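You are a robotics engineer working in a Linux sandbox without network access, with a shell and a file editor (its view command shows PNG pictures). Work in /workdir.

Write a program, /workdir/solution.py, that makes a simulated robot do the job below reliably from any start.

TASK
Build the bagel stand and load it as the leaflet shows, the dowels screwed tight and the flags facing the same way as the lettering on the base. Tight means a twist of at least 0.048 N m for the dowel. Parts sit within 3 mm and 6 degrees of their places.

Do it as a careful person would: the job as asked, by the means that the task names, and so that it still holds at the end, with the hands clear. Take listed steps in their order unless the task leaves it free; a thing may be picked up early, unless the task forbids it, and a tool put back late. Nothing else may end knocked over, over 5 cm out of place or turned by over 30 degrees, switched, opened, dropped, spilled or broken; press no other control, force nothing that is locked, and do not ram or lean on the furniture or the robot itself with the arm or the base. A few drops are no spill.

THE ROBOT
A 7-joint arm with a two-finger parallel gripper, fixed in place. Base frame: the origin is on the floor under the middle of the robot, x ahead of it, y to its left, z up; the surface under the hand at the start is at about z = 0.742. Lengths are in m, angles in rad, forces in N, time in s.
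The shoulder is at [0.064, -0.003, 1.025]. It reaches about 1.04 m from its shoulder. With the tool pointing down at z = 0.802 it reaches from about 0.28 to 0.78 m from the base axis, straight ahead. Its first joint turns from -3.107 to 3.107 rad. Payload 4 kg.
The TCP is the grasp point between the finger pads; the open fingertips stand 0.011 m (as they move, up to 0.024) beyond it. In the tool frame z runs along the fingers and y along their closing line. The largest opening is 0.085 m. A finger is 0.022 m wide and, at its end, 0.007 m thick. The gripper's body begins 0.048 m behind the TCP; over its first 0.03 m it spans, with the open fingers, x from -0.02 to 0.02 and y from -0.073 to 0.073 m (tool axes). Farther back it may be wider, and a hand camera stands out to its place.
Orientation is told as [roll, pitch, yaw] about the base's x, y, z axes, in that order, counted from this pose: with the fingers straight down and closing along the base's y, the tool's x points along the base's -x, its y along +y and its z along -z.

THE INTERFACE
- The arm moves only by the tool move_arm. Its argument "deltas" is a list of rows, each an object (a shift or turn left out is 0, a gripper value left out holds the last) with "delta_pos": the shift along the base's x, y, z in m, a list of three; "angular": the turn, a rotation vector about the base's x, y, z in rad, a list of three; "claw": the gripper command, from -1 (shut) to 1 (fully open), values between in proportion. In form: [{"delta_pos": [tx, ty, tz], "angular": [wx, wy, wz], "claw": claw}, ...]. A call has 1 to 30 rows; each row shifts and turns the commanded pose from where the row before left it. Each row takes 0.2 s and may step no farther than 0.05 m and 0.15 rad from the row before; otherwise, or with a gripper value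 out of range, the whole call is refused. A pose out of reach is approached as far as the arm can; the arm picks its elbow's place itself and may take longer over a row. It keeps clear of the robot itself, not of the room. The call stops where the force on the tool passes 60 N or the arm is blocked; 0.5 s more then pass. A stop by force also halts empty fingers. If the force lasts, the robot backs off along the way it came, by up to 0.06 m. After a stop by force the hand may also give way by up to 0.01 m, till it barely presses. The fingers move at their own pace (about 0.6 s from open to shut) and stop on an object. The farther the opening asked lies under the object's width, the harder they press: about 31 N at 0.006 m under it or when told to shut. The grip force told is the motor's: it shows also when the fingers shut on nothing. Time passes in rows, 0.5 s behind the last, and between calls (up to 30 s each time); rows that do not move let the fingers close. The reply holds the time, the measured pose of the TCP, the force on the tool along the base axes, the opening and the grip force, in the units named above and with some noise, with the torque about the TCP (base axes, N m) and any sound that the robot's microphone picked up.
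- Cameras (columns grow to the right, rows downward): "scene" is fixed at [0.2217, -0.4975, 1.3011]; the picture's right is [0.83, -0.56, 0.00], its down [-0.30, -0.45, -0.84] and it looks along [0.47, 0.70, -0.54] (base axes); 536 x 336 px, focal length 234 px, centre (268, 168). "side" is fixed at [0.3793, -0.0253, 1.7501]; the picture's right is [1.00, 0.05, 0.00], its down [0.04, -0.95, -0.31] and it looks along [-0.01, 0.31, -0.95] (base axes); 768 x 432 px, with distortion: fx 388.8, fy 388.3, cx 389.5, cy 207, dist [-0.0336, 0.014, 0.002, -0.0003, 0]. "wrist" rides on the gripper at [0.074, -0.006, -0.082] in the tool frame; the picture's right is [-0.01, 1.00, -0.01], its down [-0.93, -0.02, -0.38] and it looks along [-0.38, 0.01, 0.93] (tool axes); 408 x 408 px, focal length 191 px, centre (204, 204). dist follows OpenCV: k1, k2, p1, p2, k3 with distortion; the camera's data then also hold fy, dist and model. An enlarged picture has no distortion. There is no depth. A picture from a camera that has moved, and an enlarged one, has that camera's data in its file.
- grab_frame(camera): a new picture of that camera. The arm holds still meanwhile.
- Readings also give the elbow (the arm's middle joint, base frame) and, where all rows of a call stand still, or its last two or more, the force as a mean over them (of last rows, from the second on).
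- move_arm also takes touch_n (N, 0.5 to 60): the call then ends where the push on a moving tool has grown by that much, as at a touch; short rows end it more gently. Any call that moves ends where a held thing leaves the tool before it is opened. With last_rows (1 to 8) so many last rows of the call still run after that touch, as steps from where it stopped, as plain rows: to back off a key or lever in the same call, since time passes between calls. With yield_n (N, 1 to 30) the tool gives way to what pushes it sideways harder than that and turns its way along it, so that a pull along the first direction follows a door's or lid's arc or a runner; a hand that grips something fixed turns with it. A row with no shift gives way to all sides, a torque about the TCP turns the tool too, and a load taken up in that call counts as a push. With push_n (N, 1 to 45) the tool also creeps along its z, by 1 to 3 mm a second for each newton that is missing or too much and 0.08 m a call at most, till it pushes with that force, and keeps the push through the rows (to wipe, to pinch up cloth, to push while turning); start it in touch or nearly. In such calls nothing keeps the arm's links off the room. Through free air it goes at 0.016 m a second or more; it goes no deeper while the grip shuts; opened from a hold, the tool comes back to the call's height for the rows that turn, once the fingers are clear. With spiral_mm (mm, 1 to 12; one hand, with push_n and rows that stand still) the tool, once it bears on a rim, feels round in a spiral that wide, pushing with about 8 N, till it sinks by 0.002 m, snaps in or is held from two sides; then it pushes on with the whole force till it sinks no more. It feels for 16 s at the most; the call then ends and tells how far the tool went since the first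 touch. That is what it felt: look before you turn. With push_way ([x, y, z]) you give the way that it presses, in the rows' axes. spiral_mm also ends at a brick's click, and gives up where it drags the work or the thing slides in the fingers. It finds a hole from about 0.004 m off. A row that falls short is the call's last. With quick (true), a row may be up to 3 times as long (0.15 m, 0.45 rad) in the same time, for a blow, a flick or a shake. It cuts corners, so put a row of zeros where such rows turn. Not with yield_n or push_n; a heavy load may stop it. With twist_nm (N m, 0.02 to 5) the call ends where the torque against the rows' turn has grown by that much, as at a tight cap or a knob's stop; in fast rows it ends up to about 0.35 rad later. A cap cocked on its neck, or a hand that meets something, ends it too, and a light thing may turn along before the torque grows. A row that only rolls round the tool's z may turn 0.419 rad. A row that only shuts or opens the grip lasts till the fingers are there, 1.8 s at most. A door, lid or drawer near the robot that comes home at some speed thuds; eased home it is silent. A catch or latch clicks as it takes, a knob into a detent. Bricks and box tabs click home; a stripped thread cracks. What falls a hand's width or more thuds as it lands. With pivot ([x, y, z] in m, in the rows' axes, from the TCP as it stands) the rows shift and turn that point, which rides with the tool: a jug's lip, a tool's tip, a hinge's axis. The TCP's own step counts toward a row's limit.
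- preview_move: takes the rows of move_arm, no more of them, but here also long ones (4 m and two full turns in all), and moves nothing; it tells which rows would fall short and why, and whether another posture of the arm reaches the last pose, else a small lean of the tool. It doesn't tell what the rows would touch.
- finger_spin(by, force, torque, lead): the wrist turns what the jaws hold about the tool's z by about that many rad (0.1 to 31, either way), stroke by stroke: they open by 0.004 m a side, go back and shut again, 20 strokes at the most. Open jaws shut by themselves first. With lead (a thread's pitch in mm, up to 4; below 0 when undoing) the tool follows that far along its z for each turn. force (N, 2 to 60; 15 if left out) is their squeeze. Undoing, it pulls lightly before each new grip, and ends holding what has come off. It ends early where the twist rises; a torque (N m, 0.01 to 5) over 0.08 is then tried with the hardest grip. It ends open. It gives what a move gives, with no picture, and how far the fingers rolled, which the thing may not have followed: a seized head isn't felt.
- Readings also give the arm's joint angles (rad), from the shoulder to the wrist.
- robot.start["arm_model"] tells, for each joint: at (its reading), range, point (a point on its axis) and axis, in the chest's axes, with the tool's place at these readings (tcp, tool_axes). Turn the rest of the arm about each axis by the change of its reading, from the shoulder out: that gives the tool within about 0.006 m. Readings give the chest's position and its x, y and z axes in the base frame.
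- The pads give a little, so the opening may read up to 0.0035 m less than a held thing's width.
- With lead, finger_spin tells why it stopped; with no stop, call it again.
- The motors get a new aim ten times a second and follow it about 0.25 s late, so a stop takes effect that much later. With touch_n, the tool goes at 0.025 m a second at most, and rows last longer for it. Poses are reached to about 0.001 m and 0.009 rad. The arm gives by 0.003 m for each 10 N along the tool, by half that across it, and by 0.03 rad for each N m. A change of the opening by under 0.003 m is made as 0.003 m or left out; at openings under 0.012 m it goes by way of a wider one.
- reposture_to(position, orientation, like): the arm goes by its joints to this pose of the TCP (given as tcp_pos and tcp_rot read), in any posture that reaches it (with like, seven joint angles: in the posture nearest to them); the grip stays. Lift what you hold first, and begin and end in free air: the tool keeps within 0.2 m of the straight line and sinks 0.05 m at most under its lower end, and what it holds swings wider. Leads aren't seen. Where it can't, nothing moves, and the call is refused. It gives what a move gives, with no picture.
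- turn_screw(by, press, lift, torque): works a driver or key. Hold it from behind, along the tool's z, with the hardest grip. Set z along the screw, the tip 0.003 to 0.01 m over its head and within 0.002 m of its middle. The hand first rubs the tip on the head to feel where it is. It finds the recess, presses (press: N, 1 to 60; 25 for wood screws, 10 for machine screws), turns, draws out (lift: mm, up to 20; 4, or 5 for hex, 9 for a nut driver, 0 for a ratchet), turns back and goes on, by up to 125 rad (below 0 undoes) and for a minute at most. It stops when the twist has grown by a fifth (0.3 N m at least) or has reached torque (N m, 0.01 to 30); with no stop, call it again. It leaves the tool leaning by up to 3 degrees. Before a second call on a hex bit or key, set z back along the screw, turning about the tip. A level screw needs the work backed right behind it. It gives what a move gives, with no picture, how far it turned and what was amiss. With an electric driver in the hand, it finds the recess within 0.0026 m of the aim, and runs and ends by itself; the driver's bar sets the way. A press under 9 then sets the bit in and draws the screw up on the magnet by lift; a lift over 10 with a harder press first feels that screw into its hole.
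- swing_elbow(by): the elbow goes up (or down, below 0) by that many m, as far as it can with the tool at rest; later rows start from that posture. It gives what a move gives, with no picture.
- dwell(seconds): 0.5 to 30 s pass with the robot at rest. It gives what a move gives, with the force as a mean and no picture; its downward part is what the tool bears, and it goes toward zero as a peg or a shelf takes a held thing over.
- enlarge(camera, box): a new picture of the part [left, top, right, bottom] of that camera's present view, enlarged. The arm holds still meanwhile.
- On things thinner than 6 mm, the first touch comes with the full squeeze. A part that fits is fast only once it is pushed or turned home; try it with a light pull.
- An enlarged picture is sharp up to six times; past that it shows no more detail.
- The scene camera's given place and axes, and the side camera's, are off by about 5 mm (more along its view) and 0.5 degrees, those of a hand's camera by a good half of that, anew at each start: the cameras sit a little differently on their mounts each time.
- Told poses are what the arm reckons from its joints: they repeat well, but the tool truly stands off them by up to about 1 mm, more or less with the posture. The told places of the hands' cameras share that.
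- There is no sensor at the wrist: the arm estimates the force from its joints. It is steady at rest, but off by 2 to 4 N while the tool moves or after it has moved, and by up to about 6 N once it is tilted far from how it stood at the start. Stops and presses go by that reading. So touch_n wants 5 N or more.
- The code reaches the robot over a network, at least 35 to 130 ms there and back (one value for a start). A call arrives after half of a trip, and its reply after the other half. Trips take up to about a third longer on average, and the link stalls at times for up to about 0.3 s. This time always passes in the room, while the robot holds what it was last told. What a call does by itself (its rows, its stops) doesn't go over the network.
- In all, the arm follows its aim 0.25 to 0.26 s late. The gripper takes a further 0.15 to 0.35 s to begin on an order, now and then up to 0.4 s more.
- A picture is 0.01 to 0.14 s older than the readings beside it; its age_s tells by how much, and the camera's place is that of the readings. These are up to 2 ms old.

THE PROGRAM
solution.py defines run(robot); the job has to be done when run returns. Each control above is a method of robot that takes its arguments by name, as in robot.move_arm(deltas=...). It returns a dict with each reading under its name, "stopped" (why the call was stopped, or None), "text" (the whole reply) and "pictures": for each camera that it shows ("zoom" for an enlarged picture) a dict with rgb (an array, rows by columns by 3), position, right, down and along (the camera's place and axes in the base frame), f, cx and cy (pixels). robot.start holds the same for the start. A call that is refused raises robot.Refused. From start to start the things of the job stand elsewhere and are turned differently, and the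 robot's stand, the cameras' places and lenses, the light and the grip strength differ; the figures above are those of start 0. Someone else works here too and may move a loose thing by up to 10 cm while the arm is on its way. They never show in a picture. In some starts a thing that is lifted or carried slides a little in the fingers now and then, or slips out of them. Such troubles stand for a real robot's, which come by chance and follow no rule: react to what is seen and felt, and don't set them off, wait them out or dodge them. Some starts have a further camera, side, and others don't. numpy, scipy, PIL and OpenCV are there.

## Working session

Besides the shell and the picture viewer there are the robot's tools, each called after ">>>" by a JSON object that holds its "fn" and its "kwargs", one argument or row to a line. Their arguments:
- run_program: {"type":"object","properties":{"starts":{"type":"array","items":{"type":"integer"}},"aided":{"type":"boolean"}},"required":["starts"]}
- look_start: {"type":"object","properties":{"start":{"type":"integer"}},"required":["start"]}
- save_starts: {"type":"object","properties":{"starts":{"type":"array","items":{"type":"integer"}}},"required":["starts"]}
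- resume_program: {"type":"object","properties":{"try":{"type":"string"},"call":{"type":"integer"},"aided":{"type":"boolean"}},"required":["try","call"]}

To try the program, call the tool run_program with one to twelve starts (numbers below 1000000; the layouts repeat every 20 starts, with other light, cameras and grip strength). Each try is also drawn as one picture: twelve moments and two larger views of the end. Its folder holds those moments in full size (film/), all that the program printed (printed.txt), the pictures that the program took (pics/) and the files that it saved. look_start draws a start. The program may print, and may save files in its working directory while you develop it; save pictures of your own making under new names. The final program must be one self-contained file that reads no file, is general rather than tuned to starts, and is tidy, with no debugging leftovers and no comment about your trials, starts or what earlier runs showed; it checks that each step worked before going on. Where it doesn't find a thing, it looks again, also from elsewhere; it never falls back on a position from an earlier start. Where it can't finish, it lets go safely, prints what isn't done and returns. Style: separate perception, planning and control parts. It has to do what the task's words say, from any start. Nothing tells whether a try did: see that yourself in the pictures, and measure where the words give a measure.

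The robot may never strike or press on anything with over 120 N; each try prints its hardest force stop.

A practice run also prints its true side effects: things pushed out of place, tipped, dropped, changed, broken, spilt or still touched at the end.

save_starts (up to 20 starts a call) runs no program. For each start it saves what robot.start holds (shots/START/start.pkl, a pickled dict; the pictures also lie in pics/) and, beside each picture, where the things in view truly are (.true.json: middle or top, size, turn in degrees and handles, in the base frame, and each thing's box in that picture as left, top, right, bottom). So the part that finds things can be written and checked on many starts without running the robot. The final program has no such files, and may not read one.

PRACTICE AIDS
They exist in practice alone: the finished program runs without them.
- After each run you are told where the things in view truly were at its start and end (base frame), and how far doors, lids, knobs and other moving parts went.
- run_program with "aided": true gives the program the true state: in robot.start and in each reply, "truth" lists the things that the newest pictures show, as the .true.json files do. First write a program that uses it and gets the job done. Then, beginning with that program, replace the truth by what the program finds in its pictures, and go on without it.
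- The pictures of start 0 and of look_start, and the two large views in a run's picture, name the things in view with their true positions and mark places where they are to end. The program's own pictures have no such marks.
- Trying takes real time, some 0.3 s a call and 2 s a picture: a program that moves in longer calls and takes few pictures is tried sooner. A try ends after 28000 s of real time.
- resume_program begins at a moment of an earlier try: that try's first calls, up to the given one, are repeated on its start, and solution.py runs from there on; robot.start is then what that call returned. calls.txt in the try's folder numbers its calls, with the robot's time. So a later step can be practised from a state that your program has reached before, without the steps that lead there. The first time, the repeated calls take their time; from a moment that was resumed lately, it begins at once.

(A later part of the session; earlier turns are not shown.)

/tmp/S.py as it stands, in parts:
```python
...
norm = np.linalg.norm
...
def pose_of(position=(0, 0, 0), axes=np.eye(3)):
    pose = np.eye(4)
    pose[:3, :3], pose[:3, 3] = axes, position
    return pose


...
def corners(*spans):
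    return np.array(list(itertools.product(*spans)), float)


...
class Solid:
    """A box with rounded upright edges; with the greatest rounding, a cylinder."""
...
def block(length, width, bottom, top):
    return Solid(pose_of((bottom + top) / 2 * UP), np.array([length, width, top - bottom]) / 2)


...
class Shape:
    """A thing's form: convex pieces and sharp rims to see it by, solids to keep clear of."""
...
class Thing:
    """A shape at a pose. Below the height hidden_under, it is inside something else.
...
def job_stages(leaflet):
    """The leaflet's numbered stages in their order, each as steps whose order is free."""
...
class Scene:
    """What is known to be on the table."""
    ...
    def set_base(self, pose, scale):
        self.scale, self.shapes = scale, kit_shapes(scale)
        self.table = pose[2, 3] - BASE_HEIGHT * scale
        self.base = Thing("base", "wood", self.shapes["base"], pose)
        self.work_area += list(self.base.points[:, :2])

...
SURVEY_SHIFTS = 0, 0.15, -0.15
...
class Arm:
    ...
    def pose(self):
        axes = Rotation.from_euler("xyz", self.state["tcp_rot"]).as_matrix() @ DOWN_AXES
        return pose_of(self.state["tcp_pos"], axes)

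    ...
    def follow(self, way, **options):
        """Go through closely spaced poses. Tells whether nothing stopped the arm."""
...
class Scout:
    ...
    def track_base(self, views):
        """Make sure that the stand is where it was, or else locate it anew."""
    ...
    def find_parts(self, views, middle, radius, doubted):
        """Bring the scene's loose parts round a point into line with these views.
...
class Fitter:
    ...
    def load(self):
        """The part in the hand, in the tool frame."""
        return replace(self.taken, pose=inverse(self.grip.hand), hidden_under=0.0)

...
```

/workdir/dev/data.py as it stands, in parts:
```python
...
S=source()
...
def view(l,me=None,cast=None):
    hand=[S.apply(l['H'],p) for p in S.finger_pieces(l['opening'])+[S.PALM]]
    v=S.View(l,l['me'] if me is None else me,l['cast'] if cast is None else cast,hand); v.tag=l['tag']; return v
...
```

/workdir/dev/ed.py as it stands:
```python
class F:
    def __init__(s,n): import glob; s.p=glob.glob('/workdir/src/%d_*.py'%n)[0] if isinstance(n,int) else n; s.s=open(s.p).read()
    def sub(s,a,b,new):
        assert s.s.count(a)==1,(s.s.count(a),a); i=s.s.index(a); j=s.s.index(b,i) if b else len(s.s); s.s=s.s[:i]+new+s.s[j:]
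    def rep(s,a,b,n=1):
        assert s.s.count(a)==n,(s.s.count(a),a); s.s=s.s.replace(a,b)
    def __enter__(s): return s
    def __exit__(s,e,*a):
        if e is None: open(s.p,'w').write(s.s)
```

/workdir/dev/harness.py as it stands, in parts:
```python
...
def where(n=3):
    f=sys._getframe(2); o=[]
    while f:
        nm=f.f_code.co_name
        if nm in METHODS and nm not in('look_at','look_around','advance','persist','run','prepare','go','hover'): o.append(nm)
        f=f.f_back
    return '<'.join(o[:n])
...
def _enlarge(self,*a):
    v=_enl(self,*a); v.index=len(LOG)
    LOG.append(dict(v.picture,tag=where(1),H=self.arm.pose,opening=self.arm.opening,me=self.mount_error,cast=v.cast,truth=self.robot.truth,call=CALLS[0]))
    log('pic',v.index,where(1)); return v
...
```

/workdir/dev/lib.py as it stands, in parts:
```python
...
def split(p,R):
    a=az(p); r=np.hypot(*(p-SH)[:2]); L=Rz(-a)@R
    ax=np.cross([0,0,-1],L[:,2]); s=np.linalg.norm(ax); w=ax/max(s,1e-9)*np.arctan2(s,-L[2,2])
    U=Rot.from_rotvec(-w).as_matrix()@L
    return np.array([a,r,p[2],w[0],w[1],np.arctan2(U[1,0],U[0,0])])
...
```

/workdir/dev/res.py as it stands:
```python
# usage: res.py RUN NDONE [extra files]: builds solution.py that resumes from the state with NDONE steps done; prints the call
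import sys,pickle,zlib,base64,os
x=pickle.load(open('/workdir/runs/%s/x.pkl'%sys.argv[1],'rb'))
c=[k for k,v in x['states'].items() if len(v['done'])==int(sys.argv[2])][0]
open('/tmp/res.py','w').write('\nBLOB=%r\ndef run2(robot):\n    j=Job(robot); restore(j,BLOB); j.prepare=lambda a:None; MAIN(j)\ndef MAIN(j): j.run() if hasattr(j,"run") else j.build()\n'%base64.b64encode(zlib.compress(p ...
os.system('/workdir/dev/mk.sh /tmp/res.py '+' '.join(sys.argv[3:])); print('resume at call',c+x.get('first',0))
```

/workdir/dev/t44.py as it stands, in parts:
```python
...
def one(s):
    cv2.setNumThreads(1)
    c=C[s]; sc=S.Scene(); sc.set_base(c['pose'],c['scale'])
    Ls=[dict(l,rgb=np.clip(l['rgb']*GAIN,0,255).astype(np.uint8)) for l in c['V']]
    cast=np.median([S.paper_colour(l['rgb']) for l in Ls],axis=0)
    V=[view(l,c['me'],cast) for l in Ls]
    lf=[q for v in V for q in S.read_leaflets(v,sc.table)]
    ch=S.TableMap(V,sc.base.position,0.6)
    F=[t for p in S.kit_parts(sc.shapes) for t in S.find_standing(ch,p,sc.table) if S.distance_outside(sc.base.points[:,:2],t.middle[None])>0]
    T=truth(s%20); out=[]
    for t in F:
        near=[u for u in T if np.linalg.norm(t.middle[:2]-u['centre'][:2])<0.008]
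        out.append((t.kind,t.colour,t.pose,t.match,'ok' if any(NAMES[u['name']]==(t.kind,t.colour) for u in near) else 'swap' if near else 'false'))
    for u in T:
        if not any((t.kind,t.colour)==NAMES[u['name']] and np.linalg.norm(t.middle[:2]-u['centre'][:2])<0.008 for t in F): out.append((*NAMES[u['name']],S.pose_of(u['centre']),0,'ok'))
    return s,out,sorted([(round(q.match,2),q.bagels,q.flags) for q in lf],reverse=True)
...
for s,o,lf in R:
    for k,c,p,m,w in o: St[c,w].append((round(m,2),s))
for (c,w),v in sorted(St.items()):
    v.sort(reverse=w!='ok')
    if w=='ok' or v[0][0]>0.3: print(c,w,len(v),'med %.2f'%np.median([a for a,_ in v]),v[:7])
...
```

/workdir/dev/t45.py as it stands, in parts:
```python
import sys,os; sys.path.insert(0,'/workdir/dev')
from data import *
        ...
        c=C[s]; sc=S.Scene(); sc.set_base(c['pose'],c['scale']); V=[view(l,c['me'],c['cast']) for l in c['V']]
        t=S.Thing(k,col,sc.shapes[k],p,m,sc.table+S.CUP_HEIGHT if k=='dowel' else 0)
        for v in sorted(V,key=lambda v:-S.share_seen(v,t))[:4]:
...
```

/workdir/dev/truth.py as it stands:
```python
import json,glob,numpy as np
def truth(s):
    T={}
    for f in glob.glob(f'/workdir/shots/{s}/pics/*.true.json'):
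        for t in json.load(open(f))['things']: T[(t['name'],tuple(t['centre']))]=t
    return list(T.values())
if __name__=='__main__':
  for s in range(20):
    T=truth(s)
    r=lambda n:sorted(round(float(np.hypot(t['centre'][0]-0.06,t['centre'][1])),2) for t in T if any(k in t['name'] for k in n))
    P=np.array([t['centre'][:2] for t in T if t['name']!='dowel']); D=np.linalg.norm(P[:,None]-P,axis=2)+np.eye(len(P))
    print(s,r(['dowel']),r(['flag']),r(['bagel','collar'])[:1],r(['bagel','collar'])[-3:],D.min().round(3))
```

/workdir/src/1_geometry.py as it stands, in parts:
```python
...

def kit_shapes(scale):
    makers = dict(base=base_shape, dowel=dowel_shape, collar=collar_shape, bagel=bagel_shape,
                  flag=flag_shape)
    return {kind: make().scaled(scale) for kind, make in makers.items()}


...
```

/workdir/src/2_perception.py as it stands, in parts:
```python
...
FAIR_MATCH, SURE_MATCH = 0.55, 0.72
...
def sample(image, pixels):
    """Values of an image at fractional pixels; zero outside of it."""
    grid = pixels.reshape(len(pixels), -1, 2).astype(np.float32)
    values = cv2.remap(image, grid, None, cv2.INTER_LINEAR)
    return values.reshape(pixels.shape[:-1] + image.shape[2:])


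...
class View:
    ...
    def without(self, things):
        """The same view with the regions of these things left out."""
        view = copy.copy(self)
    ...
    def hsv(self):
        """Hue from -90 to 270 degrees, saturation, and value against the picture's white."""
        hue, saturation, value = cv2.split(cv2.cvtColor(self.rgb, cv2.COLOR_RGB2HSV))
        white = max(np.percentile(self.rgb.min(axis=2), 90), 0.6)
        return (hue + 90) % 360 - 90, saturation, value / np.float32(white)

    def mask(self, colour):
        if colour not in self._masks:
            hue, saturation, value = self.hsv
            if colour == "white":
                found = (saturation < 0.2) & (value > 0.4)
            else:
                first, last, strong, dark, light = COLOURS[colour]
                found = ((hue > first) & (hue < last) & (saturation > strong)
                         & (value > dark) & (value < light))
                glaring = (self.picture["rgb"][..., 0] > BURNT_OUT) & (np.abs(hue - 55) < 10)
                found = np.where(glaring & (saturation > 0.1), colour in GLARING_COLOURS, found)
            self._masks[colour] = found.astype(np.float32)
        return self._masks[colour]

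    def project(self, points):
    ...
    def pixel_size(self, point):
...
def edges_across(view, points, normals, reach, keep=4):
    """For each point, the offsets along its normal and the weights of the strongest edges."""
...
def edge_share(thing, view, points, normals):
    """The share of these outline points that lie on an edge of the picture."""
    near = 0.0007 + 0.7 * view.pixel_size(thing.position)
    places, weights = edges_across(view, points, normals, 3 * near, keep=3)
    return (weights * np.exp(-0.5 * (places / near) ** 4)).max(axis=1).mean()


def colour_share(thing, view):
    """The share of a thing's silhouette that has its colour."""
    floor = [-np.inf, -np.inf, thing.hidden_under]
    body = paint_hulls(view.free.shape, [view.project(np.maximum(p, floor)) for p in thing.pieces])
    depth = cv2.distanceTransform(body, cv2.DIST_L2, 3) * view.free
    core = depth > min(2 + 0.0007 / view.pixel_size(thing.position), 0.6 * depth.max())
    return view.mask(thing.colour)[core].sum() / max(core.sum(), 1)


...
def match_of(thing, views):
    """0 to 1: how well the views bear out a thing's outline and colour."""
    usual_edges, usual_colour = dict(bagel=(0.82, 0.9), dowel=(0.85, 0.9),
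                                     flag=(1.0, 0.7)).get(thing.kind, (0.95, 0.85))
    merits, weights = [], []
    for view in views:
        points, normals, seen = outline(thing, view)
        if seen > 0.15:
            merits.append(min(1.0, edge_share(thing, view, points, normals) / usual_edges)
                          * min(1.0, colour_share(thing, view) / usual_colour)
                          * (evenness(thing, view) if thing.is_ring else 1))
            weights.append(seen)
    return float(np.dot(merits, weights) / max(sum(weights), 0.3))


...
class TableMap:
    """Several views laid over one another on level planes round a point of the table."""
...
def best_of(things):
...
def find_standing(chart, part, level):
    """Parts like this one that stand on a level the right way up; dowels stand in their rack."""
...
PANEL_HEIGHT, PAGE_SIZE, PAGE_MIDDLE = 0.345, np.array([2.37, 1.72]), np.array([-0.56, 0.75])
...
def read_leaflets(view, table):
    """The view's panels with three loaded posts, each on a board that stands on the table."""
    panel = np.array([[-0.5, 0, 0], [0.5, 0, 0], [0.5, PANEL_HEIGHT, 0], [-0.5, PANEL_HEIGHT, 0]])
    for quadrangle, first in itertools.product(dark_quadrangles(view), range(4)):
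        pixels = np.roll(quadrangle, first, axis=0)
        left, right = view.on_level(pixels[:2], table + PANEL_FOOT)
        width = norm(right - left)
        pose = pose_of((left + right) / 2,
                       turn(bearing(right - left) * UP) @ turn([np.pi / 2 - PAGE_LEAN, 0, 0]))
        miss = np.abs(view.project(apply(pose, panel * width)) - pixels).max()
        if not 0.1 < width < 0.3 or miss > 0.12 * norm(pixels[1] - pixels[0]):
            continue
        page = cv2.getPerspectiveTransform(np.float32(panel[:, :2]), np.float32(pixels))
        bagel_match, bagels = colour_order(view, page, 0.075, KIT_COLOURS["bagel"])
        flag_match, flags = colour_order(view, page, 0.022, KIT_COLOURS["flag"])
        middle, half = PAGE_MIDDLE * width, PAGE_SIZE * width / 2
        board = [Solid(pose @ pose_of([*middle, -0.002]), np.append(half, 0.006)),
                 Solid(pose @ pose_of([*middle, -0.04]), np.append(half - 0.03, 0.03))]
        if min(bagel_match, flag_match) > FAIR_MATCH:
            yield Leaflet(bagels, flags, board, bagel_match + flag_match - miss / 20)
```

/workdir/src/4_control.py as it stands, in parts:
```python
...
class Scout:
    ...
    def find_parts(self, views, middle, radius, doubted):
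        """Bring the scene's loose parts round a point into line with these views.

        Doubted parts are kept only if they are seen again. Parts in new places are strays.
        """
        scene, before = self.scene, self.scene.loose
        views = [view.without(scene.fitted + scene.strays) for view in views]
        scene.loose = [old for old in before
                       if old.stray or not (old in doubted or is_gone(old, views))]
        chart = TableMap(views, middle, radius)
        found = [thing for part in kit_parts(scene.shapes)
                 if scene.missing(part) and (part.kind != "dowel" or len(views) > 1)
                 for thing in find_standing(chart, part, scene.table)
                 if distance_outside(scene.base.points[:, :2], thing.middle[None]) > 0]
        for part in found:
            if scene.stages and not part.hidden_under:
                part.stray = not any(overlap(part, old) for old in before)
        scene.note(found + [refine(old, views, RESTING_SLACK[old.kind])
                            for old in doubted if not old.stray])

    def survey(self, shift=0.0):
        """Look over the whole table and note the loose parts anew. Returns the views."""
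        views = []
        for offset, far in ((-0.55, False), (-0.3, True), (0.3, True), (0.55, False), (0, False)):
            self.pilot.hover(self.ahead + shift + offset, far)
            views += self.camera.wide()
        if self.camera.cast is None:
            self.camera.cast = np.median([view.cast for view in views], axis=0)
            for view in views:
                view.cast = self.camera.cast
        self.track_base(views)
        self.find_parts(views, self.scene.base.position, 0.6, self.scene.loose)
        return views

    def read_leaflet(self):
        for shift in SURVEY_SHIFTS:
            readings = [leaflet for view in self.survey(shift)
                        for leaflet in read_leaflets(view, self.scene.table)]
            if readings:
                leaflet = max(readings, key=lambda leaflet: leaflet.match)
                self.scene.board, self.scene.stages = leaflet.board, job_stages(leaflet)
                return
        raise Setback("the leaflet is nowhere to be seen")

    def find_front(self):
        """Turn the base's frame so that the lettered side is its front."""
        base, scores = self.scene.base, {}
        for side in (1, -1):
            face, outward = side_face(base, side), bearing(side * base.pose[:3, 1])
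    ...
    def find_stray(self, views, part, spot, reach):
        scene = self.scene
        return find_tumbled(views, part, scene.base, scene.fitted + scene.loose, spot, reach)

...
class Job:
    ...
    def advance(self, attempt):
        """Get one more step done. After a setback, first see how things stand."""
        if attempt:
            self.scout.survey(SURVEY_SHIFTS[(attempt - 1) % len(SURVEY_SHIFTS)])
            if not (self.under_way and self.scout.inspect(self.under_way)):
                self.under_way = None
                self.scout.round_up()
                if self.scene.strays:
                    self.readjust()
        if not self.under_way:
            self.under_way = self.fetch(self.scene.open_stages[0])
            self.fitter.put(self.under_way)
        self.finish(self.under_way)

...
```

```bash
cd /workdir && python3 dev/t45.py yellow:false:0-2 green:false:0-4 red:false:0-2 white:false:0-2; sed -n 1,215p src/3_planning.py
```

```text
# ======================================================================== planning

TABLE_GUESS = 0.742
BAGEL_COUNTS = dict(golden=3, brown=2, lime=3)
PLACE_TOLERANCE, TURN_TOLERANCE = 0.003, np.radians(6)
LEAST_GAP, EASY_GAP, TRAVEL_GAP, TRAVEL_HEIGHT = 0.0012, 0.015, 0.025, 0.14
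FINGERTIP_GAP, APPROACH = 0.0022, 0.05
MOST_WRIST_USE = np.array([0.8, 0.93, 0.78])
MOST_AZIMUTH = 1.65  # farther to the left, the arm meets the robot's own mast
DETOUR_COST = 0.25
# Costs of letting a ring slide the last way down its post; a bagel has the play to land askew.
DROP_COSTS = dict(collar=50, bagel=170)
# The hand's roll and lean.
DRAGGING_STANCES = *((0.4 * k, 0) for k in range(-6, 7)), (0, 0.4), (0, 0.8)
# Tilts from which a part that is let go on the table comes upright or, at worst, stands on edge.
SETTLING_TILTS = dict(dowel=(), collar=(0, 0.3, 0.6, 0.9), flag=(0, 0.1, 0.2, 0.3, 0.4),
                      bagel=(0, 0.3, 0.6, 0.9, 1.2, 1.35, 1.45, 1.6))


@dataclass(frozen=True)
class Step:
    """A part to go on a post, with the nominal height of its origin over the base's top."""
    kind: str
    colour: str
    post: int
    height: float

    def __str__(self):
        return f"{self.colour} {self.kind} on the {('left', 'middle', 'right')[self.post]}"


def alike(part, others):
    """Those of the things or steps that are of the same kind and colour as this one."""
    return [other for other in others if (other.kind, other.colour) == (part.kind, part.colour)]


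def job_stages(leaflet):
    """The leaflet's numbered stages in their order, each as steps whose order is free."""
    def stage(kind, colours, height, layer=0):
        return [Step(kind, colour, post, height) for post, colour in enumerate(colours)
                if layer < BAGEL_COUNTS.get(colour, 1)]

    layers = [stage("bagel", leaflet.bagels, COLLAR_HEIGHT + (layer + 0.5) * BAGEL_HEIGHT, layer)
              for layer in range(max(BAGEL_COUNTS.values()))]
    return [stage("dowel", ["beech"] * 3, POST_HEIGHT),
            stage("collar", ["white"] * 3, COLLAR_HEIGHT / 2), *layers,
            stage("flag", leaflet.flags, POST_HEIGHT - SOCKET_DEPTH + SOCKET_HEIGHT)]


class Scene:
    """What is known to be on the table."""

    def __init__(self):
        self.table, self.scale, self.shapes, self.base = TABLE_GUESS, 1.0, kit_shapes(1.0), None
        self.board, self.cups, self.loose, self.work_area = [], [], [], []
        self.stages, self.done, self.last_handled = [], [], None

    def set_base(self, pose, scale):
        self.scale, self.shapes = scale, kit_shapes(scale)
        self.table = pose[2, 3] - BASE_HEIGHT * scale
        self.base = Thing("base", "wood", self.shapes["base"], pose)
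        self.work_area += list(self.base.points[:, :2])

    def seat(self, step):
        """The part of a step, where it belongs."""
        place = self.scale * np.array([(step.post - 1) * PITCH, 0, step.height])
        return Thing(step.kind, step.colour, self.shapes[step.kind],
                     self.base.pose @ pose_of(place), hidden_under=self.base.position[2] + 0.001)

    def post(self, number):
        return self.seat(Step("dowel", "beech", number, POST_HEIGHT))

    def entry(self, step):
        """Where a step's part first meets the stand: a dowel at a hole, others at a post's top."""
        if step.kind == "dowel":
            return hole_places(self.base.pose, self.scale)[step.post]
        return self.post(step.post).position

    def misfit(self, step, part):
        """How far a part is beside or over its seat, or turned against it, in tolerances."""
        error = inverse(turned_like(self.seat(step), part).pose) @ part.pose
        shift = np.maximum(error[:3, 3], [-1, -1, 0])
        return max(norm(shift) / PLACE_TOLERANCE, norm(turn_vector(error[:3, :3])) / TURN_TOLERANCE)

    @property
    def strays(self):
        return [part for part in self.loose if part.stray]

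    @property
    def fitted(self):
        return [self.seat(step) for step in self.done]

    @property
    def posts(self):
        return [thing for thing in self.fitted if thing.kind == "dowel"]

    @property
    def exposed_steps(self):
        """The steps done whose parts can shift and lie open from above: flags and top bagels."""
        return [step for step in self.done if step.kind in ("bagel", "flag")
                and all(other.height <= step.height for other in alike(step, self.done))]

    @property
    def open_stages(self):
        """What is left of the stages, in their order."""
        stages = [[step for step in stage if step not in self.done] for stage in self.stages]
        return [stage for stage in stages if stage]

    def solids(self, but=None):
        things = [self.base] + self.fitted + self.loose if self.base else []
        return [block(4, 4, 0, self.table)] + self.board + self.cups + [
            solid for thing in things if thing is not but for solid in thing.solids]

    @contextmanager
    def assuming(self, thing):
        """Have the hand keep clear of one more thing for a while."""
        self.loose.append(thing)
        try:
            yield
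        finally:
            self.loose.remove(thing)

    def forget(self, part):
        self.loose = [other for other in self.loose if not overlap(other, part)]

    def missing(self, part):
        """How many parts like this one are not yet on the stand."""
        count = dict(dowel=3, collar=3).get(part.kind, BAGEL_COUNTS.get(part.colour, 1))
        return count - len(alike(part, self.done))

    @property
    def unaccounted(self):
        """One part of each sort of which some are neither on the stand nor known to lie about."""
        return [part for part in kit_parts(self.shapes)
                if len(alike(part, self.loose)) < self.missing(part)]

    def note(self, found):
        """Take in newly seen loose parts; they replace what was thought to be there."""
        stand = [self.base] + self.fitted
        fixed = self.board + [solid for thing in stand for solid in thing.solids]
        found = best_distinct([thing for thing in found
                               if all(solid.distance(thing.middle) > 0 for solid in fixed)])
        kept = [old for old in self.loose if not any(overlap(old, new) for new in found)]
        self.loose = []
        for thing in sorted(found + kept, key=lambda thing: -thing.match):
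            if thing.match > SURE_MATCH or len(alike(thing, self.loose)) < self.missing(thing):
                self.loose.append(thing)
        self.work_area += [thing.position[:2] for thing in found if thing.match > SURE_MATCH]
        for dowel in (thing for thing in self.loose if thing.hidden_under and thing in found):
            foot = pose_of(np.append(apply(dowel.pose, dowel.shape.bottom * UP)[:2], self.table))
            cup = Shape([], [cylinder(CUP_RADIUS, 0, CUP_HEIGHT), cylinder(RACK_RADIUS, 0, 0.008)])
            self.cups = cup.solids_at(foot) + [
                old for old in self.cups if level_distance(old.pose, foot) > 0.02]


# ---- Ways to hold a part.

@dataclass(eq=False)
class Grip:
    """The tool's pose in a held part's frame, the part's width there, the opening to come with.

    The hand may come askew about the z of a hinge; the closing fingers turn the part into line.
    """
    hand: np.ndarray
    width: float
    opening: float
    penalty: float
    skew: float = 0.0
    hinge: np.ndarray = field(default_factory=pose_of)

    @property
    def lean(self):
        return np.arctan2(self.hand[2, 0], -self.hand[2, 2])

    def aligned(self, part):
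        """The part as the closing fingers leave it."""
        return part.at(part.pose @ self.hinge @ upright((0, 0, 0), self.skew) @ inverse(self.hinge))

    def hand_at(self, part):
        return self.aligned(part).pose @ self.hand


def backed_off(hand, share=1.0):
    """The hand on its way down to a pose, which is as steep as the pads can slide past a part."""
    return shifted(hand, share * APPROACH * unit(UP - hand[2, 1] * hand[:3, 1]))


def pinch(axes, height, width, depth, across=0.0):
    """The tool's pose that has a point on the part's axis at a depth behind the fingertips."""
    return pose_of(height * UP - axes @ [across, 0, finger_reach(width) - depth], axes)


def low_pinch(heading, lean, width, room):
    """The tool's pose that has the origin between the pads, which reach only so far under it."""
    sine, cosine = np.sin(abs(lean)), np.cos(lean)
    across = (room / (sine + cosine) - PAD_HALF_WIDTH) * min(1, abs(lean) / 0.5)
    depth = (room - (across + PAD_HALF_WIDTH) * sine) / cosine
    return pinch(hand_axes(heading, lean), 0, width, depth, np.sign(lean) * across)


def fallen_pinch(tilt, height, lean, width, room):
    """A low pinch at a height on the axis of a part that lies tilted back toward the hand."""
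    return pose_of(height * UP, turn([-tilt, 0, 0])) @ low_pinch(np.pi / 2, lean, width, room)


def wide_and_narrow(hand, width, penalty):
    return [Grip(hand, width, width + 0.014, penalty),
            Grip(hand, width, width + 0.008, penalty + 0.7)]


def ring_grips(shape):
    """By the rim, clear of what it lies on. A leaning hand can follow it down the post."""
    width, room = 2 * shape.solids[0].half[0], shape.height / 2 - FINGERTIP_GAP
```

View /workdir/v/a.png

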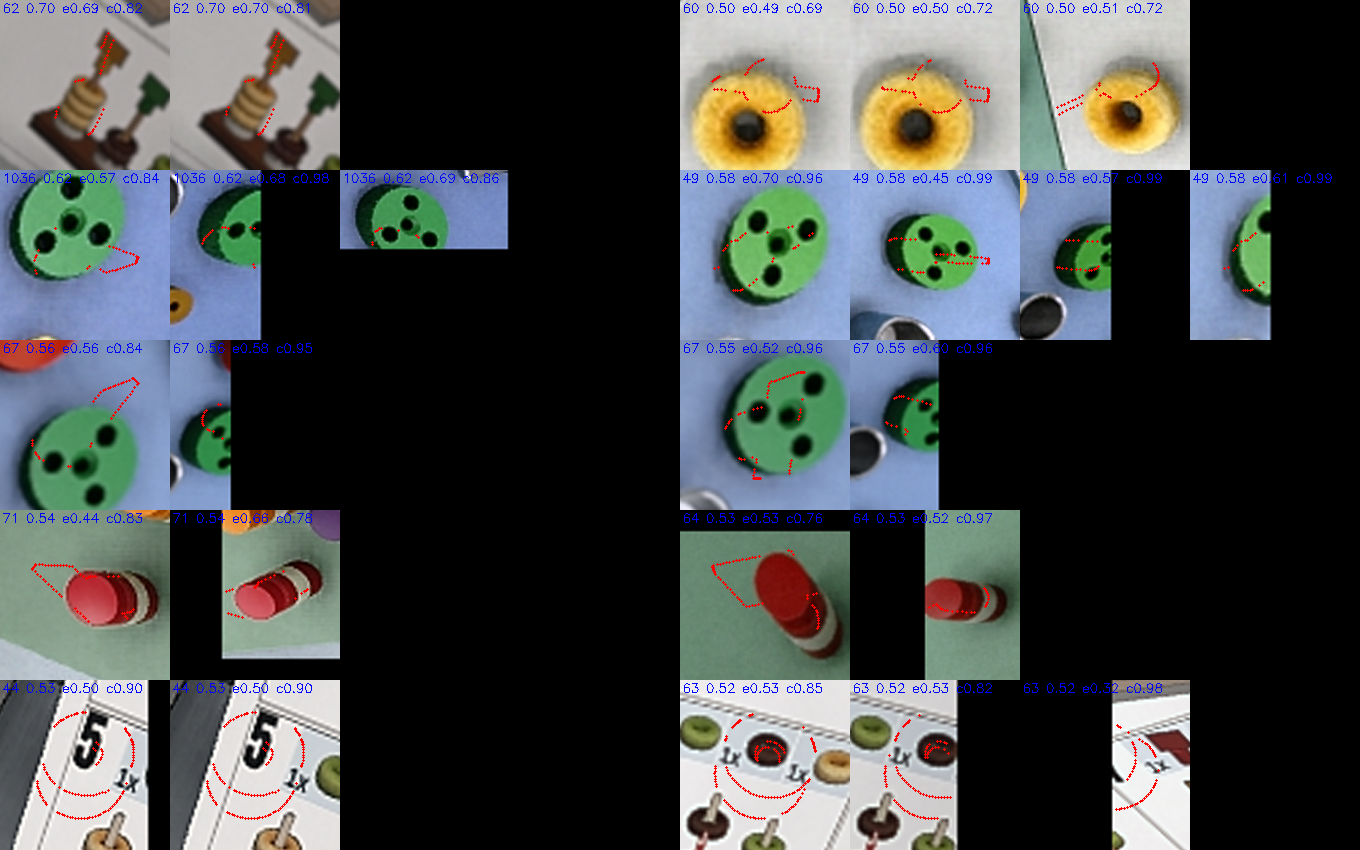

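```bash
cd /workdir && grep -n "board" src/*.py dev/harness.py dev/t34.py dev/t30.py dev/t39.py dev/res.py | cut -c1-220; grep -n "\.hsv\|edge_share\|match_of" src/*.py
```

```text
src/2_perception.py:708:    """The colours of the bagels and flags on the posts from left to right, and the board."""
src/2_perception.py:711:    board: list
src/2_perception.py:748:    """The view's panels with three loaded posts, each on a board that stands on the table."""
src/2_perception.py:763:        board = [Solid(pose @ pose_of([*middle, -0.002]), np.append(half, 0.006)),
src/2_perception.py:766:            yield Leaflet(bagels, flags, board, bagel_match + flag_match - miss / 20)
src/3_planning.py:57:        self.board, self.cups, self.loose, self.work_area = [], [], [], []
src/3_planning.py:113:        return [block(4, 4, 0, self.table)] + self.board + self.cups + [
src/3_planning.py:142:        fixed = self.board + [solid for thing in stand for solid in thing.solids]
src/4_control.py:305:                self.scene.board, self.scene.stages = leaflet.board, job_stages(leaflet)
dev/harness.py:60:                loose=[(t.kind,t.colour,t.pose,t.match,t.hidden_under) for t in sc.loose],fix=[tuple(vars(s).values()) for s in sc.board],cups=[tuple(vars(s).values()) for s in sc.cups],area=list(sc.wor
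dev/harness.py:70:    sc.board=[Solid(*s) for s in d['fix'][-2:]]; sc.cups=[Solid(*s) for s in d['cups']]; sc.work_area=d['area']
dev/t34.py:6:    sc.board=[S.Solid(*s) for s in d['fix'][-2:]]; sc.cups=[S.Solid(*s) for s in d['cups']]; sc.work_area=d['area']
dev/t30.py:9:    lf=max((q for v in V for q in S.read_leaflets(v,sc.table)),key=lambda q:q.match); sc.board=lf.board
src/2_perception.py:83:        view.hsv, view.rgb = self.hsv, self.rgb / (self.rgb.mean(axis=2, keepdims=True) + 0.1)
src/2_perception.py:100:            hue, saturation, value = self.hsv
src/2_perception.py:235:def edge_share(thing, view, points, normals):
src/2_perception.py:261:def match_of(thing, views):
src/2_perception.py:269:            merits.append(min(1.0, edge_share(thing, view, points, normals) / usual_edges)
src/2_perception.py:286:    return replace(thing, match=match_of(thing, views))
src/2_perception.py:303:            seen = replace(seen, match=edge_share(seen, view, *outline(seen, view)[:2]))
src/2_perception.py:376:            light = self.blend([view.hsv[2] for view in self.views], z)[0]
src/2_perception.py:646:                score += ends.sum() * (edge_share(dowel, view, points[ends], normals[ends]) - 0.3)
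src/2_perception.py:717:    _, saturation, value = view.hsv
```

```bash
cd /workdir && python3 - <<'E'
import sys; sys.path.insert(0,'/workdir/dev')
from ed import F
with F(2) as f:
    f.rep('''        hue, saturation, value = cv2.split(cv2.cvtColor(self.rgb, cv2.COLOR_RGB2HSV))
''','''        capped = np.minimum(self.rgb, np.float32(1 / self.cast.max()))  # keeps glare neutral
        hue, saturation, value = cv2.split(cv2.cvtColor(capped, cv2.COLOR_RGB2HSV))
''')
    f.rep("glaring & (saturation > 0.1)","glaring & (saturation > 0.13)")
    f.rep('''    """The share of these outline points that lie on an edge of the picture."""
    near = 0.0007 + 0.7 * view.pixel_size(thing.position)
    places, weights = edges_across(view, points, normals, 3 * near, keep=3)
    return (weights * np.exp(-0.5 * (places / near) ** 4)).max(axis=1).mean()
''','''    """The share of these outline points that lie on an edge of the picture.

    A bagel's round side may fade into the background, so the end of its colour counts too.
    """
    pixel = view.pixel_size(thing.position)
    near = 0.0007 + 0.7 * pixel
    places, weights = edges_across(view, points, normals, 3 * near, keep=3)
    on_edge = (weights * np.exp(-0.5 * (places / near) ** 4)).max(axis=1)
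    if thing.kind == "bagel":
        inside, outside = [sample(view.mask(thing.colour), view.project(points + step * normals))
                           for step in (-0.0005 - 2 * pixel, 0.0005 + 2 * pixel)]
        on_edge = np.maximum(on_edge, 0.8 * inside * (1 - outside))
    return on_edge.mean()
''')
    f.rep("bagel=(0.82, 0.9)","bagel=(0.88, 0.9)")
    f.rep("flag=(1.0, 0.7)","flag=(1.0, 0.55)")
    f.rep("    board: list\n","    board: Thing\n")
    f.rep('''        middle, half = PAGE_MIDDLE * width, PAGE_SIZE * width / 2
        board = [Solid(pose @ pose_of([*middle, -0.002]), np.append(half, 0.006)),
                 Solid(pose @ pose_of([*middle, -0.04]), np.append(half - 0.03, 0.03))]
''','''        board = Thing("board", "white", board_shape(*PAGE_SIZE * width),
                      pose @ pose_of([*PAGE_MIDDLE * width, 0]))
''')
with F(1) as f:
    f.rep('''def kit_shapes(scale):''','''def board_shape(width, height):
    """The leaflet with its prop. Origin: the middle of the page, which faces +z."""
    return Shape([corners((-width / 2, width / 2), (-height / 2, height / 2), (0,))],
                 [block(width, height, -0.008, 0.004),
                  block(width - 0.06, height - 0.06, -0.07, -0.01)])


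def kit_shapes(scale):''')
with F(3) as f:
    f.rep("self.board, self.cups, self.loose","self.boards, self.cups, self.loose")
    f.rep('''    @property
    def posts(self):''','''    @property
    def fixed(self):
        """What stays where it is, other than the base."""
        return self.boards + self.fitted

    @property
    def posts(self):''')
    f.rep('''[self.base] + self.fitted + self.loose if self.base else []
        return [block(4, 4, 0, self.table)] + self.board + self.cups + [''','''[self.base] + self.fixed + self.loose if self.base else []
        return [block(4, 4, 0, self.table)] + self.cups + [''')
    f.rep('''        stand = [self.base] + self.fitted
        fixed = self.board + [solid for thing in stand for solid in thing.solids]
''','''        fixed = [solid for thing in [self.base] + self.fixed for solid in thing.solids]
''')
with F(4) as f:
    f.rep("view.without(scene.fitted + scene.strays)","view.without(scene.fixed + scene.strays)")
    f.rep("scene.base, scene.fitted + scene.loose, spot","scene.base, scene.fixed + scene.loose, spot")
    f.rep('''    def survey(self, shift=0.0):
        """Look over the whole table and note the loose parts anew. Returns the views."""
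''','''    def overview(self, shift):
        """Views of the whole table. The first ones set the colour cast for all that follow."""
''')
    f.rep('''                view.cast = self.camera.cast
        self.track_base(views)
        self.find_parts(views, self.scene.base.position, 0.6, self.scene.loose)
        return views

    def read_leaflet(self):
        for shift in SURVEY_SHIFTS:
            readings = [leaflet for view in self.survey(shift)
                        for leaflet in read_leaflets(view, self.scene.table)]
            if readings:
                leaflet = max(readings, key=lambda leaflet: leaflet.match)
                self.scene.board, self.scene.stages = leaflet.board, job_stages(leaflet)
                return
''','''                view.cast = self.camera.cast
        return views

    def survey(self, views):
        """Note anew where the stand and the loose parts are, by an overview."""
        self.track_base(views)
        self.find_parts(views, self.scene.base.position, 0.6, self.scene.loose)

    def read_leaflet(self):
        """Find the leaflet and the parts of the kit, and take over the leaflet's stages."""
        scene = self.scene
        for views in map(self.overview, SURVEY_SHIFTS):
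            if readings := [read for view in views for read in read_leaflets(view, scene.table)]:
                leaflet = best_of(readings)
                scene.boards = [leaflet.board]
                self.survey(views)
                scene.stages = job_stages(leaflet)
                return
''')
    f.rep('''            self.scout.survey(SURVEY_SHIFTS[(attempt - 1) % len(SURVEY_SHIFTS)])
''','''            shift = SURVEY_SHIFTS[(attempt - 1) % len(SURVEY_SHIFTS)]
            self.scout.survey(self.scout.overview(shift))
''')
import re
def sub(p,a,b):
    t=open(p).read(); assert a in t,(p,a); open(p,'w').write(t.replace(a,b))
sub('dev/harness.py',"fix=[tuple(vars(s).values()) for s in sc.board]","fix=[tuple(vars(s).values()) for s in sc.boards[0].solids]")
sub('dev/harness.py',"sc.board=[Solid(*s) for s in d['fix'][-2:]]","b=Solid(*d['fix'][-2]); sc.boards=[Thing('board','white',board_shape(*2*b.half[:2]),b.pose@pose_of([0,0,0.002]))]")
sub('dev/harness.py',"LOG.append(dict(v.picture,tag=where(1),","LOG.append(dict(v.picture,tag=where(1).replace('overview','survey'),")
sub('dev/t34.py',"sc.board=[S.Solid(*s) for s in d['fix'][-2:]]","b=S.Solid(*d['fix'][-2]); sc.boards=[S.Thing('board','white',S.board_shape(*2*b.half[:2]),b.pose@S.pose_of([0,0,0.002]))]")
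sub('dev/t30.py',"sc.board=lf.board","sc.boards=[lf.board]")
sub('dev/t44.py',"    ch=S.TableMap(V,","    if lf: V=[v.without([S.best_of(lf).board]) for v in V]\n    ch=S.TableMap(V,")
sub('dev/t44.py',"for k,c,p,m,w in o: St","for k,c,p,m,w in o:\n        if k=='dowel' and w=='false' and m>0.68: w='ok'\n        St")
sub('dev/t45.py',"        t=S.Thing(k,col","        b=S.best_of([q for v in V for q in S.read_leaflets(v,sc.table)]).board; V=[v.without([b]) for v in V]\n        t=S.Thing(k,col")
E
python3 dev/lint.py; time python3 dev/t44.py
```

```text
unused top ['run']
long [('tumbled_candidates', 36), ('resting_place', 33), ('drag', 33)]
beech false 70 med 0.43 [(0.67, 72), (0.64, 40), (0.58, 71), (0.57, 61), (0.57, 60), (0.57, 51), (0.56, 49)]
beech ok 118 med 0.96 [(0, 75), (0.68, 45), (0.69, 61), (0.72, 1092), (0.74, 45), (0.74, 61), (0.74, 1061)]
brown false 90 med 0.38 [(0.55, 48), (0.53, 49), (0.52, 68), (0.52, 51), (0.51, 63), (0.5, 50), (0.49, 1036)]
brown ok 78 med 0.99 [(0.79, 72), (0.85, 66), (0.9, 68), (0.91, 45), (0.91, 46), (0.91, 62), (0.92, 45)]
golden false 95 med 0.28 [(0.58, 63), (0.47, 64), (0.46, 73), (0.45, 61), (0.44, 57), (0.44, 40), (0.43, 56)]
golden ok 117 med 0.94 [(0.79, 45), (0.82, 51), (0.87, 56), (0.87, 56), (0.87, 68), (0.87, 1100), (0.88, 62)]
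golden swap 7 med 0.38 [(0.47, 40), (0.43, 56), (0.42, 63), (0.38, 1036), (0.36, 1100), (0.34, 75), (0.32, 1036)]
green false 67 med 0.47 [(0.62, 1036), (0.58, 49), (0.56, 67), (0.55, 67), (0.54, 1036), (0.54, 73), (0.53, 1058)]
green ok 39 med 0.94 [(0.74, 1100), (0.77, 62), (0.78, 45), (0.82, 73), (0.82, 1036), (0.84, 56), (0.87, 51)]
lime ok 117 med 0.98 [(0.9, 43), (0.9, 57), (0.91, 79), (0.92, 43), (0.92, 46), (0.92, 56), (0.92, 68)]
red false 100 med 0.41 [(0.55, 44), (0.54, 72), (0.54, 71), (0.54, 42), (0.53, 64), (0.53, 44), (0.52, 1058)]
red ok 39 med 0.95 [(0.71, 56), (0.77, 62), (0.79, 51), (0.83, 65), (0.84, 45), (0.84, 75), (0.86, 43)]
white false 39 med 0.28 [(0.46, 1089), (0.42, 49), (0.39, 60), (0.38, 42), (0.37, 1061), (0.37, 45), (0.36, 54)]
white ok 117 med 0.91 [(0.58, 51), (0.64, 45), (0.67, 68), (0.68, 41), (0.69, 45), (0.72, 50), (0.74, 41)]
yellow false 65 med 0.40 [(0.5, 60), (0.48, 64), (0.48, 60), (0.48, 58), (0.47, 73), (0.46, 57), (0.46, 45)]
yellow ok 39 med 0.87 [(0.62, 62), (0.65, 43), (0.7, 1098), (0.71, 40), (0.72, 51), (0.74, 1058), (0.76, 64)]
yellow swap 9 med 0.38 [(0.44, 1089), (0.39, 1036), (0.39, 47), (0.38, 79), (0.38, 65), (0.36, 46), (0.34, 75)]
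leaflet [(1.84, 2, 1, 45), (1.85, 1, 1, 46), (1.88, 2, 1, 43), (1.89, 2, 1, 1083), (1.91, 1, 1, 64)]
real	3m23.014s
user	6m22.944s
sys	0m4.499s
```

```bash
cd /workdir && python3 dev/t45.py beech:false:0-3 beech:ok:0-3 golden:false:0-1 brown:false:0-1 yellow:ok:1-3; python3 - <<'E'
import pickle,numpy as np
for s,o,_ in pickle.load(open('/tmp/t44.pkl','rb')):
    if s in(75,72): print(s,[(p[:3,3].round(3).tolist(),round(m,2),w) for k,c,p,m,w in o if k=='dowel'])
E
```

```text
72 [([0.348, 0.577, 0.899], 0.9, 'false'), ([0.284, 0.664, 0.899], 0.95, 'ok'), ([0.299, 0.614, 0.899], 0.96, 'ok'), ([0.423, 0.425, 0.897], 0.11, 'false'), ([0.247, 0.635, 0.899], 0.67, 'false')]
75 [([0.274, 0.686, 0.879], 0.96, 'ok'), ([0.336, 0.622, 0.878], 0.84, 'false'), ([0.49, 0.186, 0.881], 0.36, 'false'), ([0.303, 0.657, 0.808], 0, 'ok')]
```

View /workdir/v/a.png

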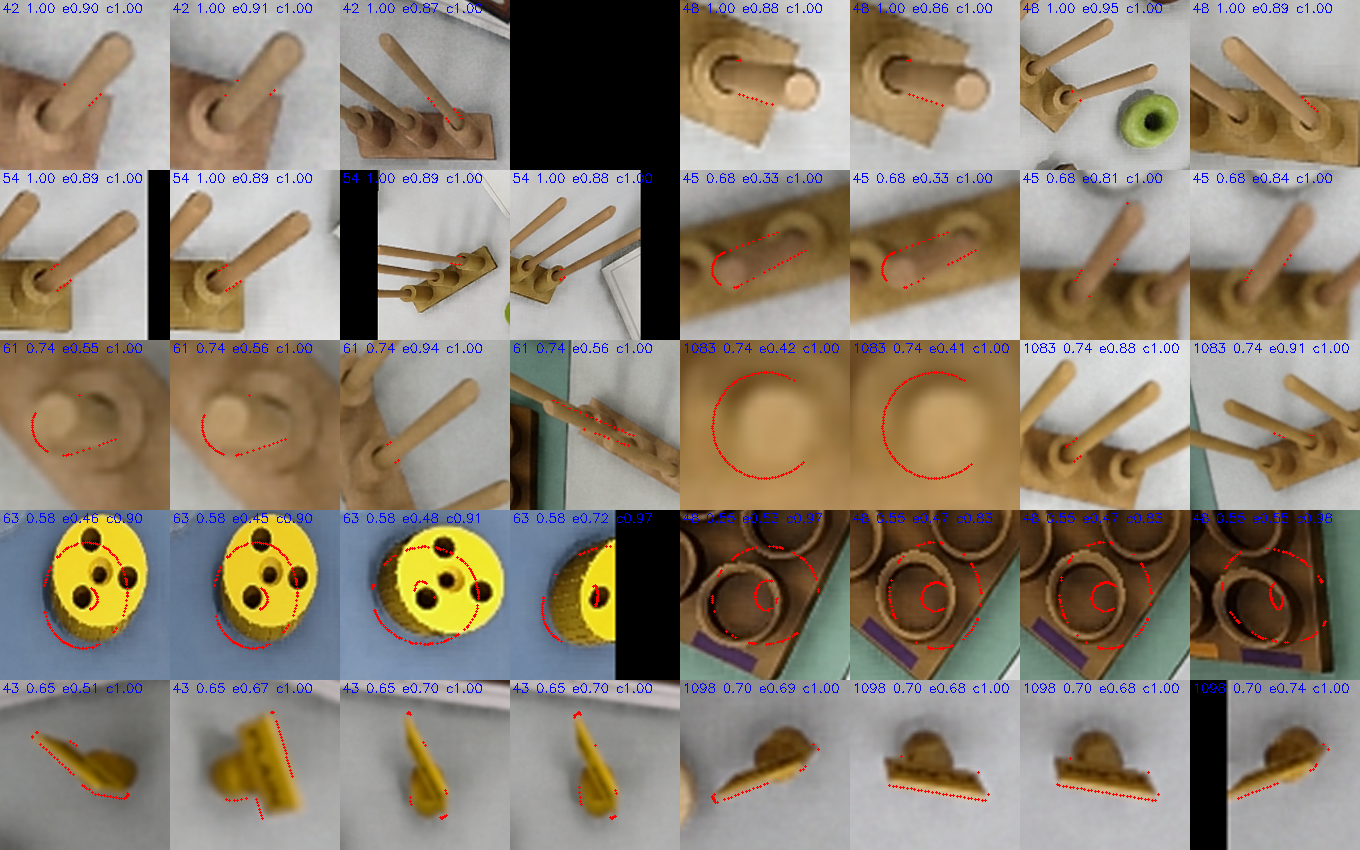

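```bash
cd /workdir && python3 - <<'E'
import sys; sys.path.insert(0,'/workdir/dev')
from data import *
C=pickle.load(open('/workdir/v/surveys.pkl','rb')); R=pickle.load(open('/tmp/t44.pkl','rb')); seen=set(); out=[]
for s,o,_ in R:
    if s%20 in seen: continue
    seen.add(s%20); c=C[s]; sc=S.Scene(); sc.set_base(c['pose'],c['scale']); V=[view(l,c['me'],c['cast']) for l in c['V']]
    b=S.best_of([q for v in V for q in S.read_leaflets(v,sc.table)]).board; P=b.points; a,e=P[np.argsort(P[:,2])[:2]][:,:2]
    def d(p): t=np.clip((p-a)@(e-a)/((e-a)@(e-a)),0,1); return np.linalg.norm(p-a-t*(e-a))
    out.append((s,round(min(d(p[:2,3]) for k,c,p,m,w in o if k=='dowel' and m>0.68),3).item(),round(min(d(p[:2,3]) for k,c,p,m,w in o if k!='dowel' and w=='ok'),3).item()))
print(out)
E
```

```text
[(40, 0.046, 0.084), (41, 0.177, 0.05), (42, 0.096, 0.049), (43, 0.179, 0.055), (44, 0.08, 0.066), (45, 0.164, 0.108), (46, 0.099, 0.071), (47, 0.18, 0.093), (48, 0.173, 0.042), (49, 0.056, 0.125), (50, 0.081, 0.12), (51, 0.082, 0.058), (54, 0.084, 0.063), (56, 0.163, 0.082), (57, 0.139, 0.063), (58, 0.117, 0.085), (72, 0.159, 0.06), (73, 0.167, 0.069), (75, 0.057, 0.052), (79, 0.128, 0.092)]
```

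```bash
cd /workdir && python3 - <<'E'
import sys; sys.path.insert(0,'/workdir/dev')
from ed import F
with F(4) as f:
    f.rep("view.without(scene.fixed + scene.strays)","view.without(scene.fitted + scene.strays)")
    f.rep('''        chart = TableMap(views, middle, radius)
''','''        # The leaflet's drawings pass for parts, but dowels are so tall as to be seen against it.
        whole = TableMap(views, middle, radius)
        low = TableMap([view.without(scene.boards) for view in views], middle, radius)
''')
    f.rep('''                 for thing in find_standing(chart, part, scene.table)
''','''                 for thing in find_standing(dict(dowel=whole).get(part.kind, low), part, scene.table)
''')
with F(2) as f:
    f.rep('''    usual_edges, usual_colour = dict(bagel=(0.88, 0.9), dowel=(0.85, 0.9),
                                     flag=(1.0, 0.55)).get(thing.kind, (0.95, 0.85))
''','''    usual_edges, usual_colour = USUAL_SHARES[thing.kind]
''')
    f.rep('''FAIR_MATCH, SURE_MATCH = 0.55, 0.72
''','''FAIR_MATCH, SURE_MATCH = 0.55, 0.72
# How much of a thing's outline, and of its colour, a good picture shows.
USUAL_SHARES = dict(base=(0.95, 0.85), dowel=(0.85, 0.9), collar=(0.9, 0.85), bagel=(0.88, 0.9),
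                    flag=(1.0, 0.55))
''')
E
grep -n "def find_parts" -A26 src/4_control.py
```

```text
265:    def find_parts(self, views, middle, radius, doubted):
266-        """Bring the scene's loose parts round a point into line with these views.
267-
268-        Doubted parts are kept only if they are seen again. Parts in new places are strays.
269-        """
270-        scene, before = self.scene, self.scene.loose
271-        views = [view.without(scene.fitted + scene.strays) for view in views]
272-        scene.loose = [old for old in before
273-                       if old.stray or not (old in doubted or is_gone(old, views))]
274-        # The leaflet's drawings pass for parts, but dowels are so tall as to be seen against it.
275-        whole = TableMap(views, middle, radius)
276-        low = TableMap([view.without(scene.boards) for view in views], middle, radius)
277-        found = [thing for part in kit_parts(scene.shapes)
278-                 if scene.missing(part) and (part.kind != "dowel" or len(views) > 1)
279-                 for thing in find_standing(dict(dowel=whole).get(part.kind, low), part, scene.table)
280-                 if distance_outside(scene.base.points[:, :2], thing.middle[None]) > 0]
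281-        for part in found:
282-            if scene.stages and not part.hidden_under:
283-                part.stray = not any(overlap(part, old) for old in before)
284-        scene.note(found + [refine(old, views, RESTING_SLACK[old.kind])
285-                            for old in doubted if not old.stray])
286-
287-    def overview(self, shift):
288-        """Views of the whole table. The first ones set the colour cast for all that follow."""
289-        views = []
290-        for offset, far in ((-0.55, False), (-0.3, True), (0.3, True), (0.55, False), (0, False)):
291-            self.pilot.hover(self.ahead + shift + offset, far)
```

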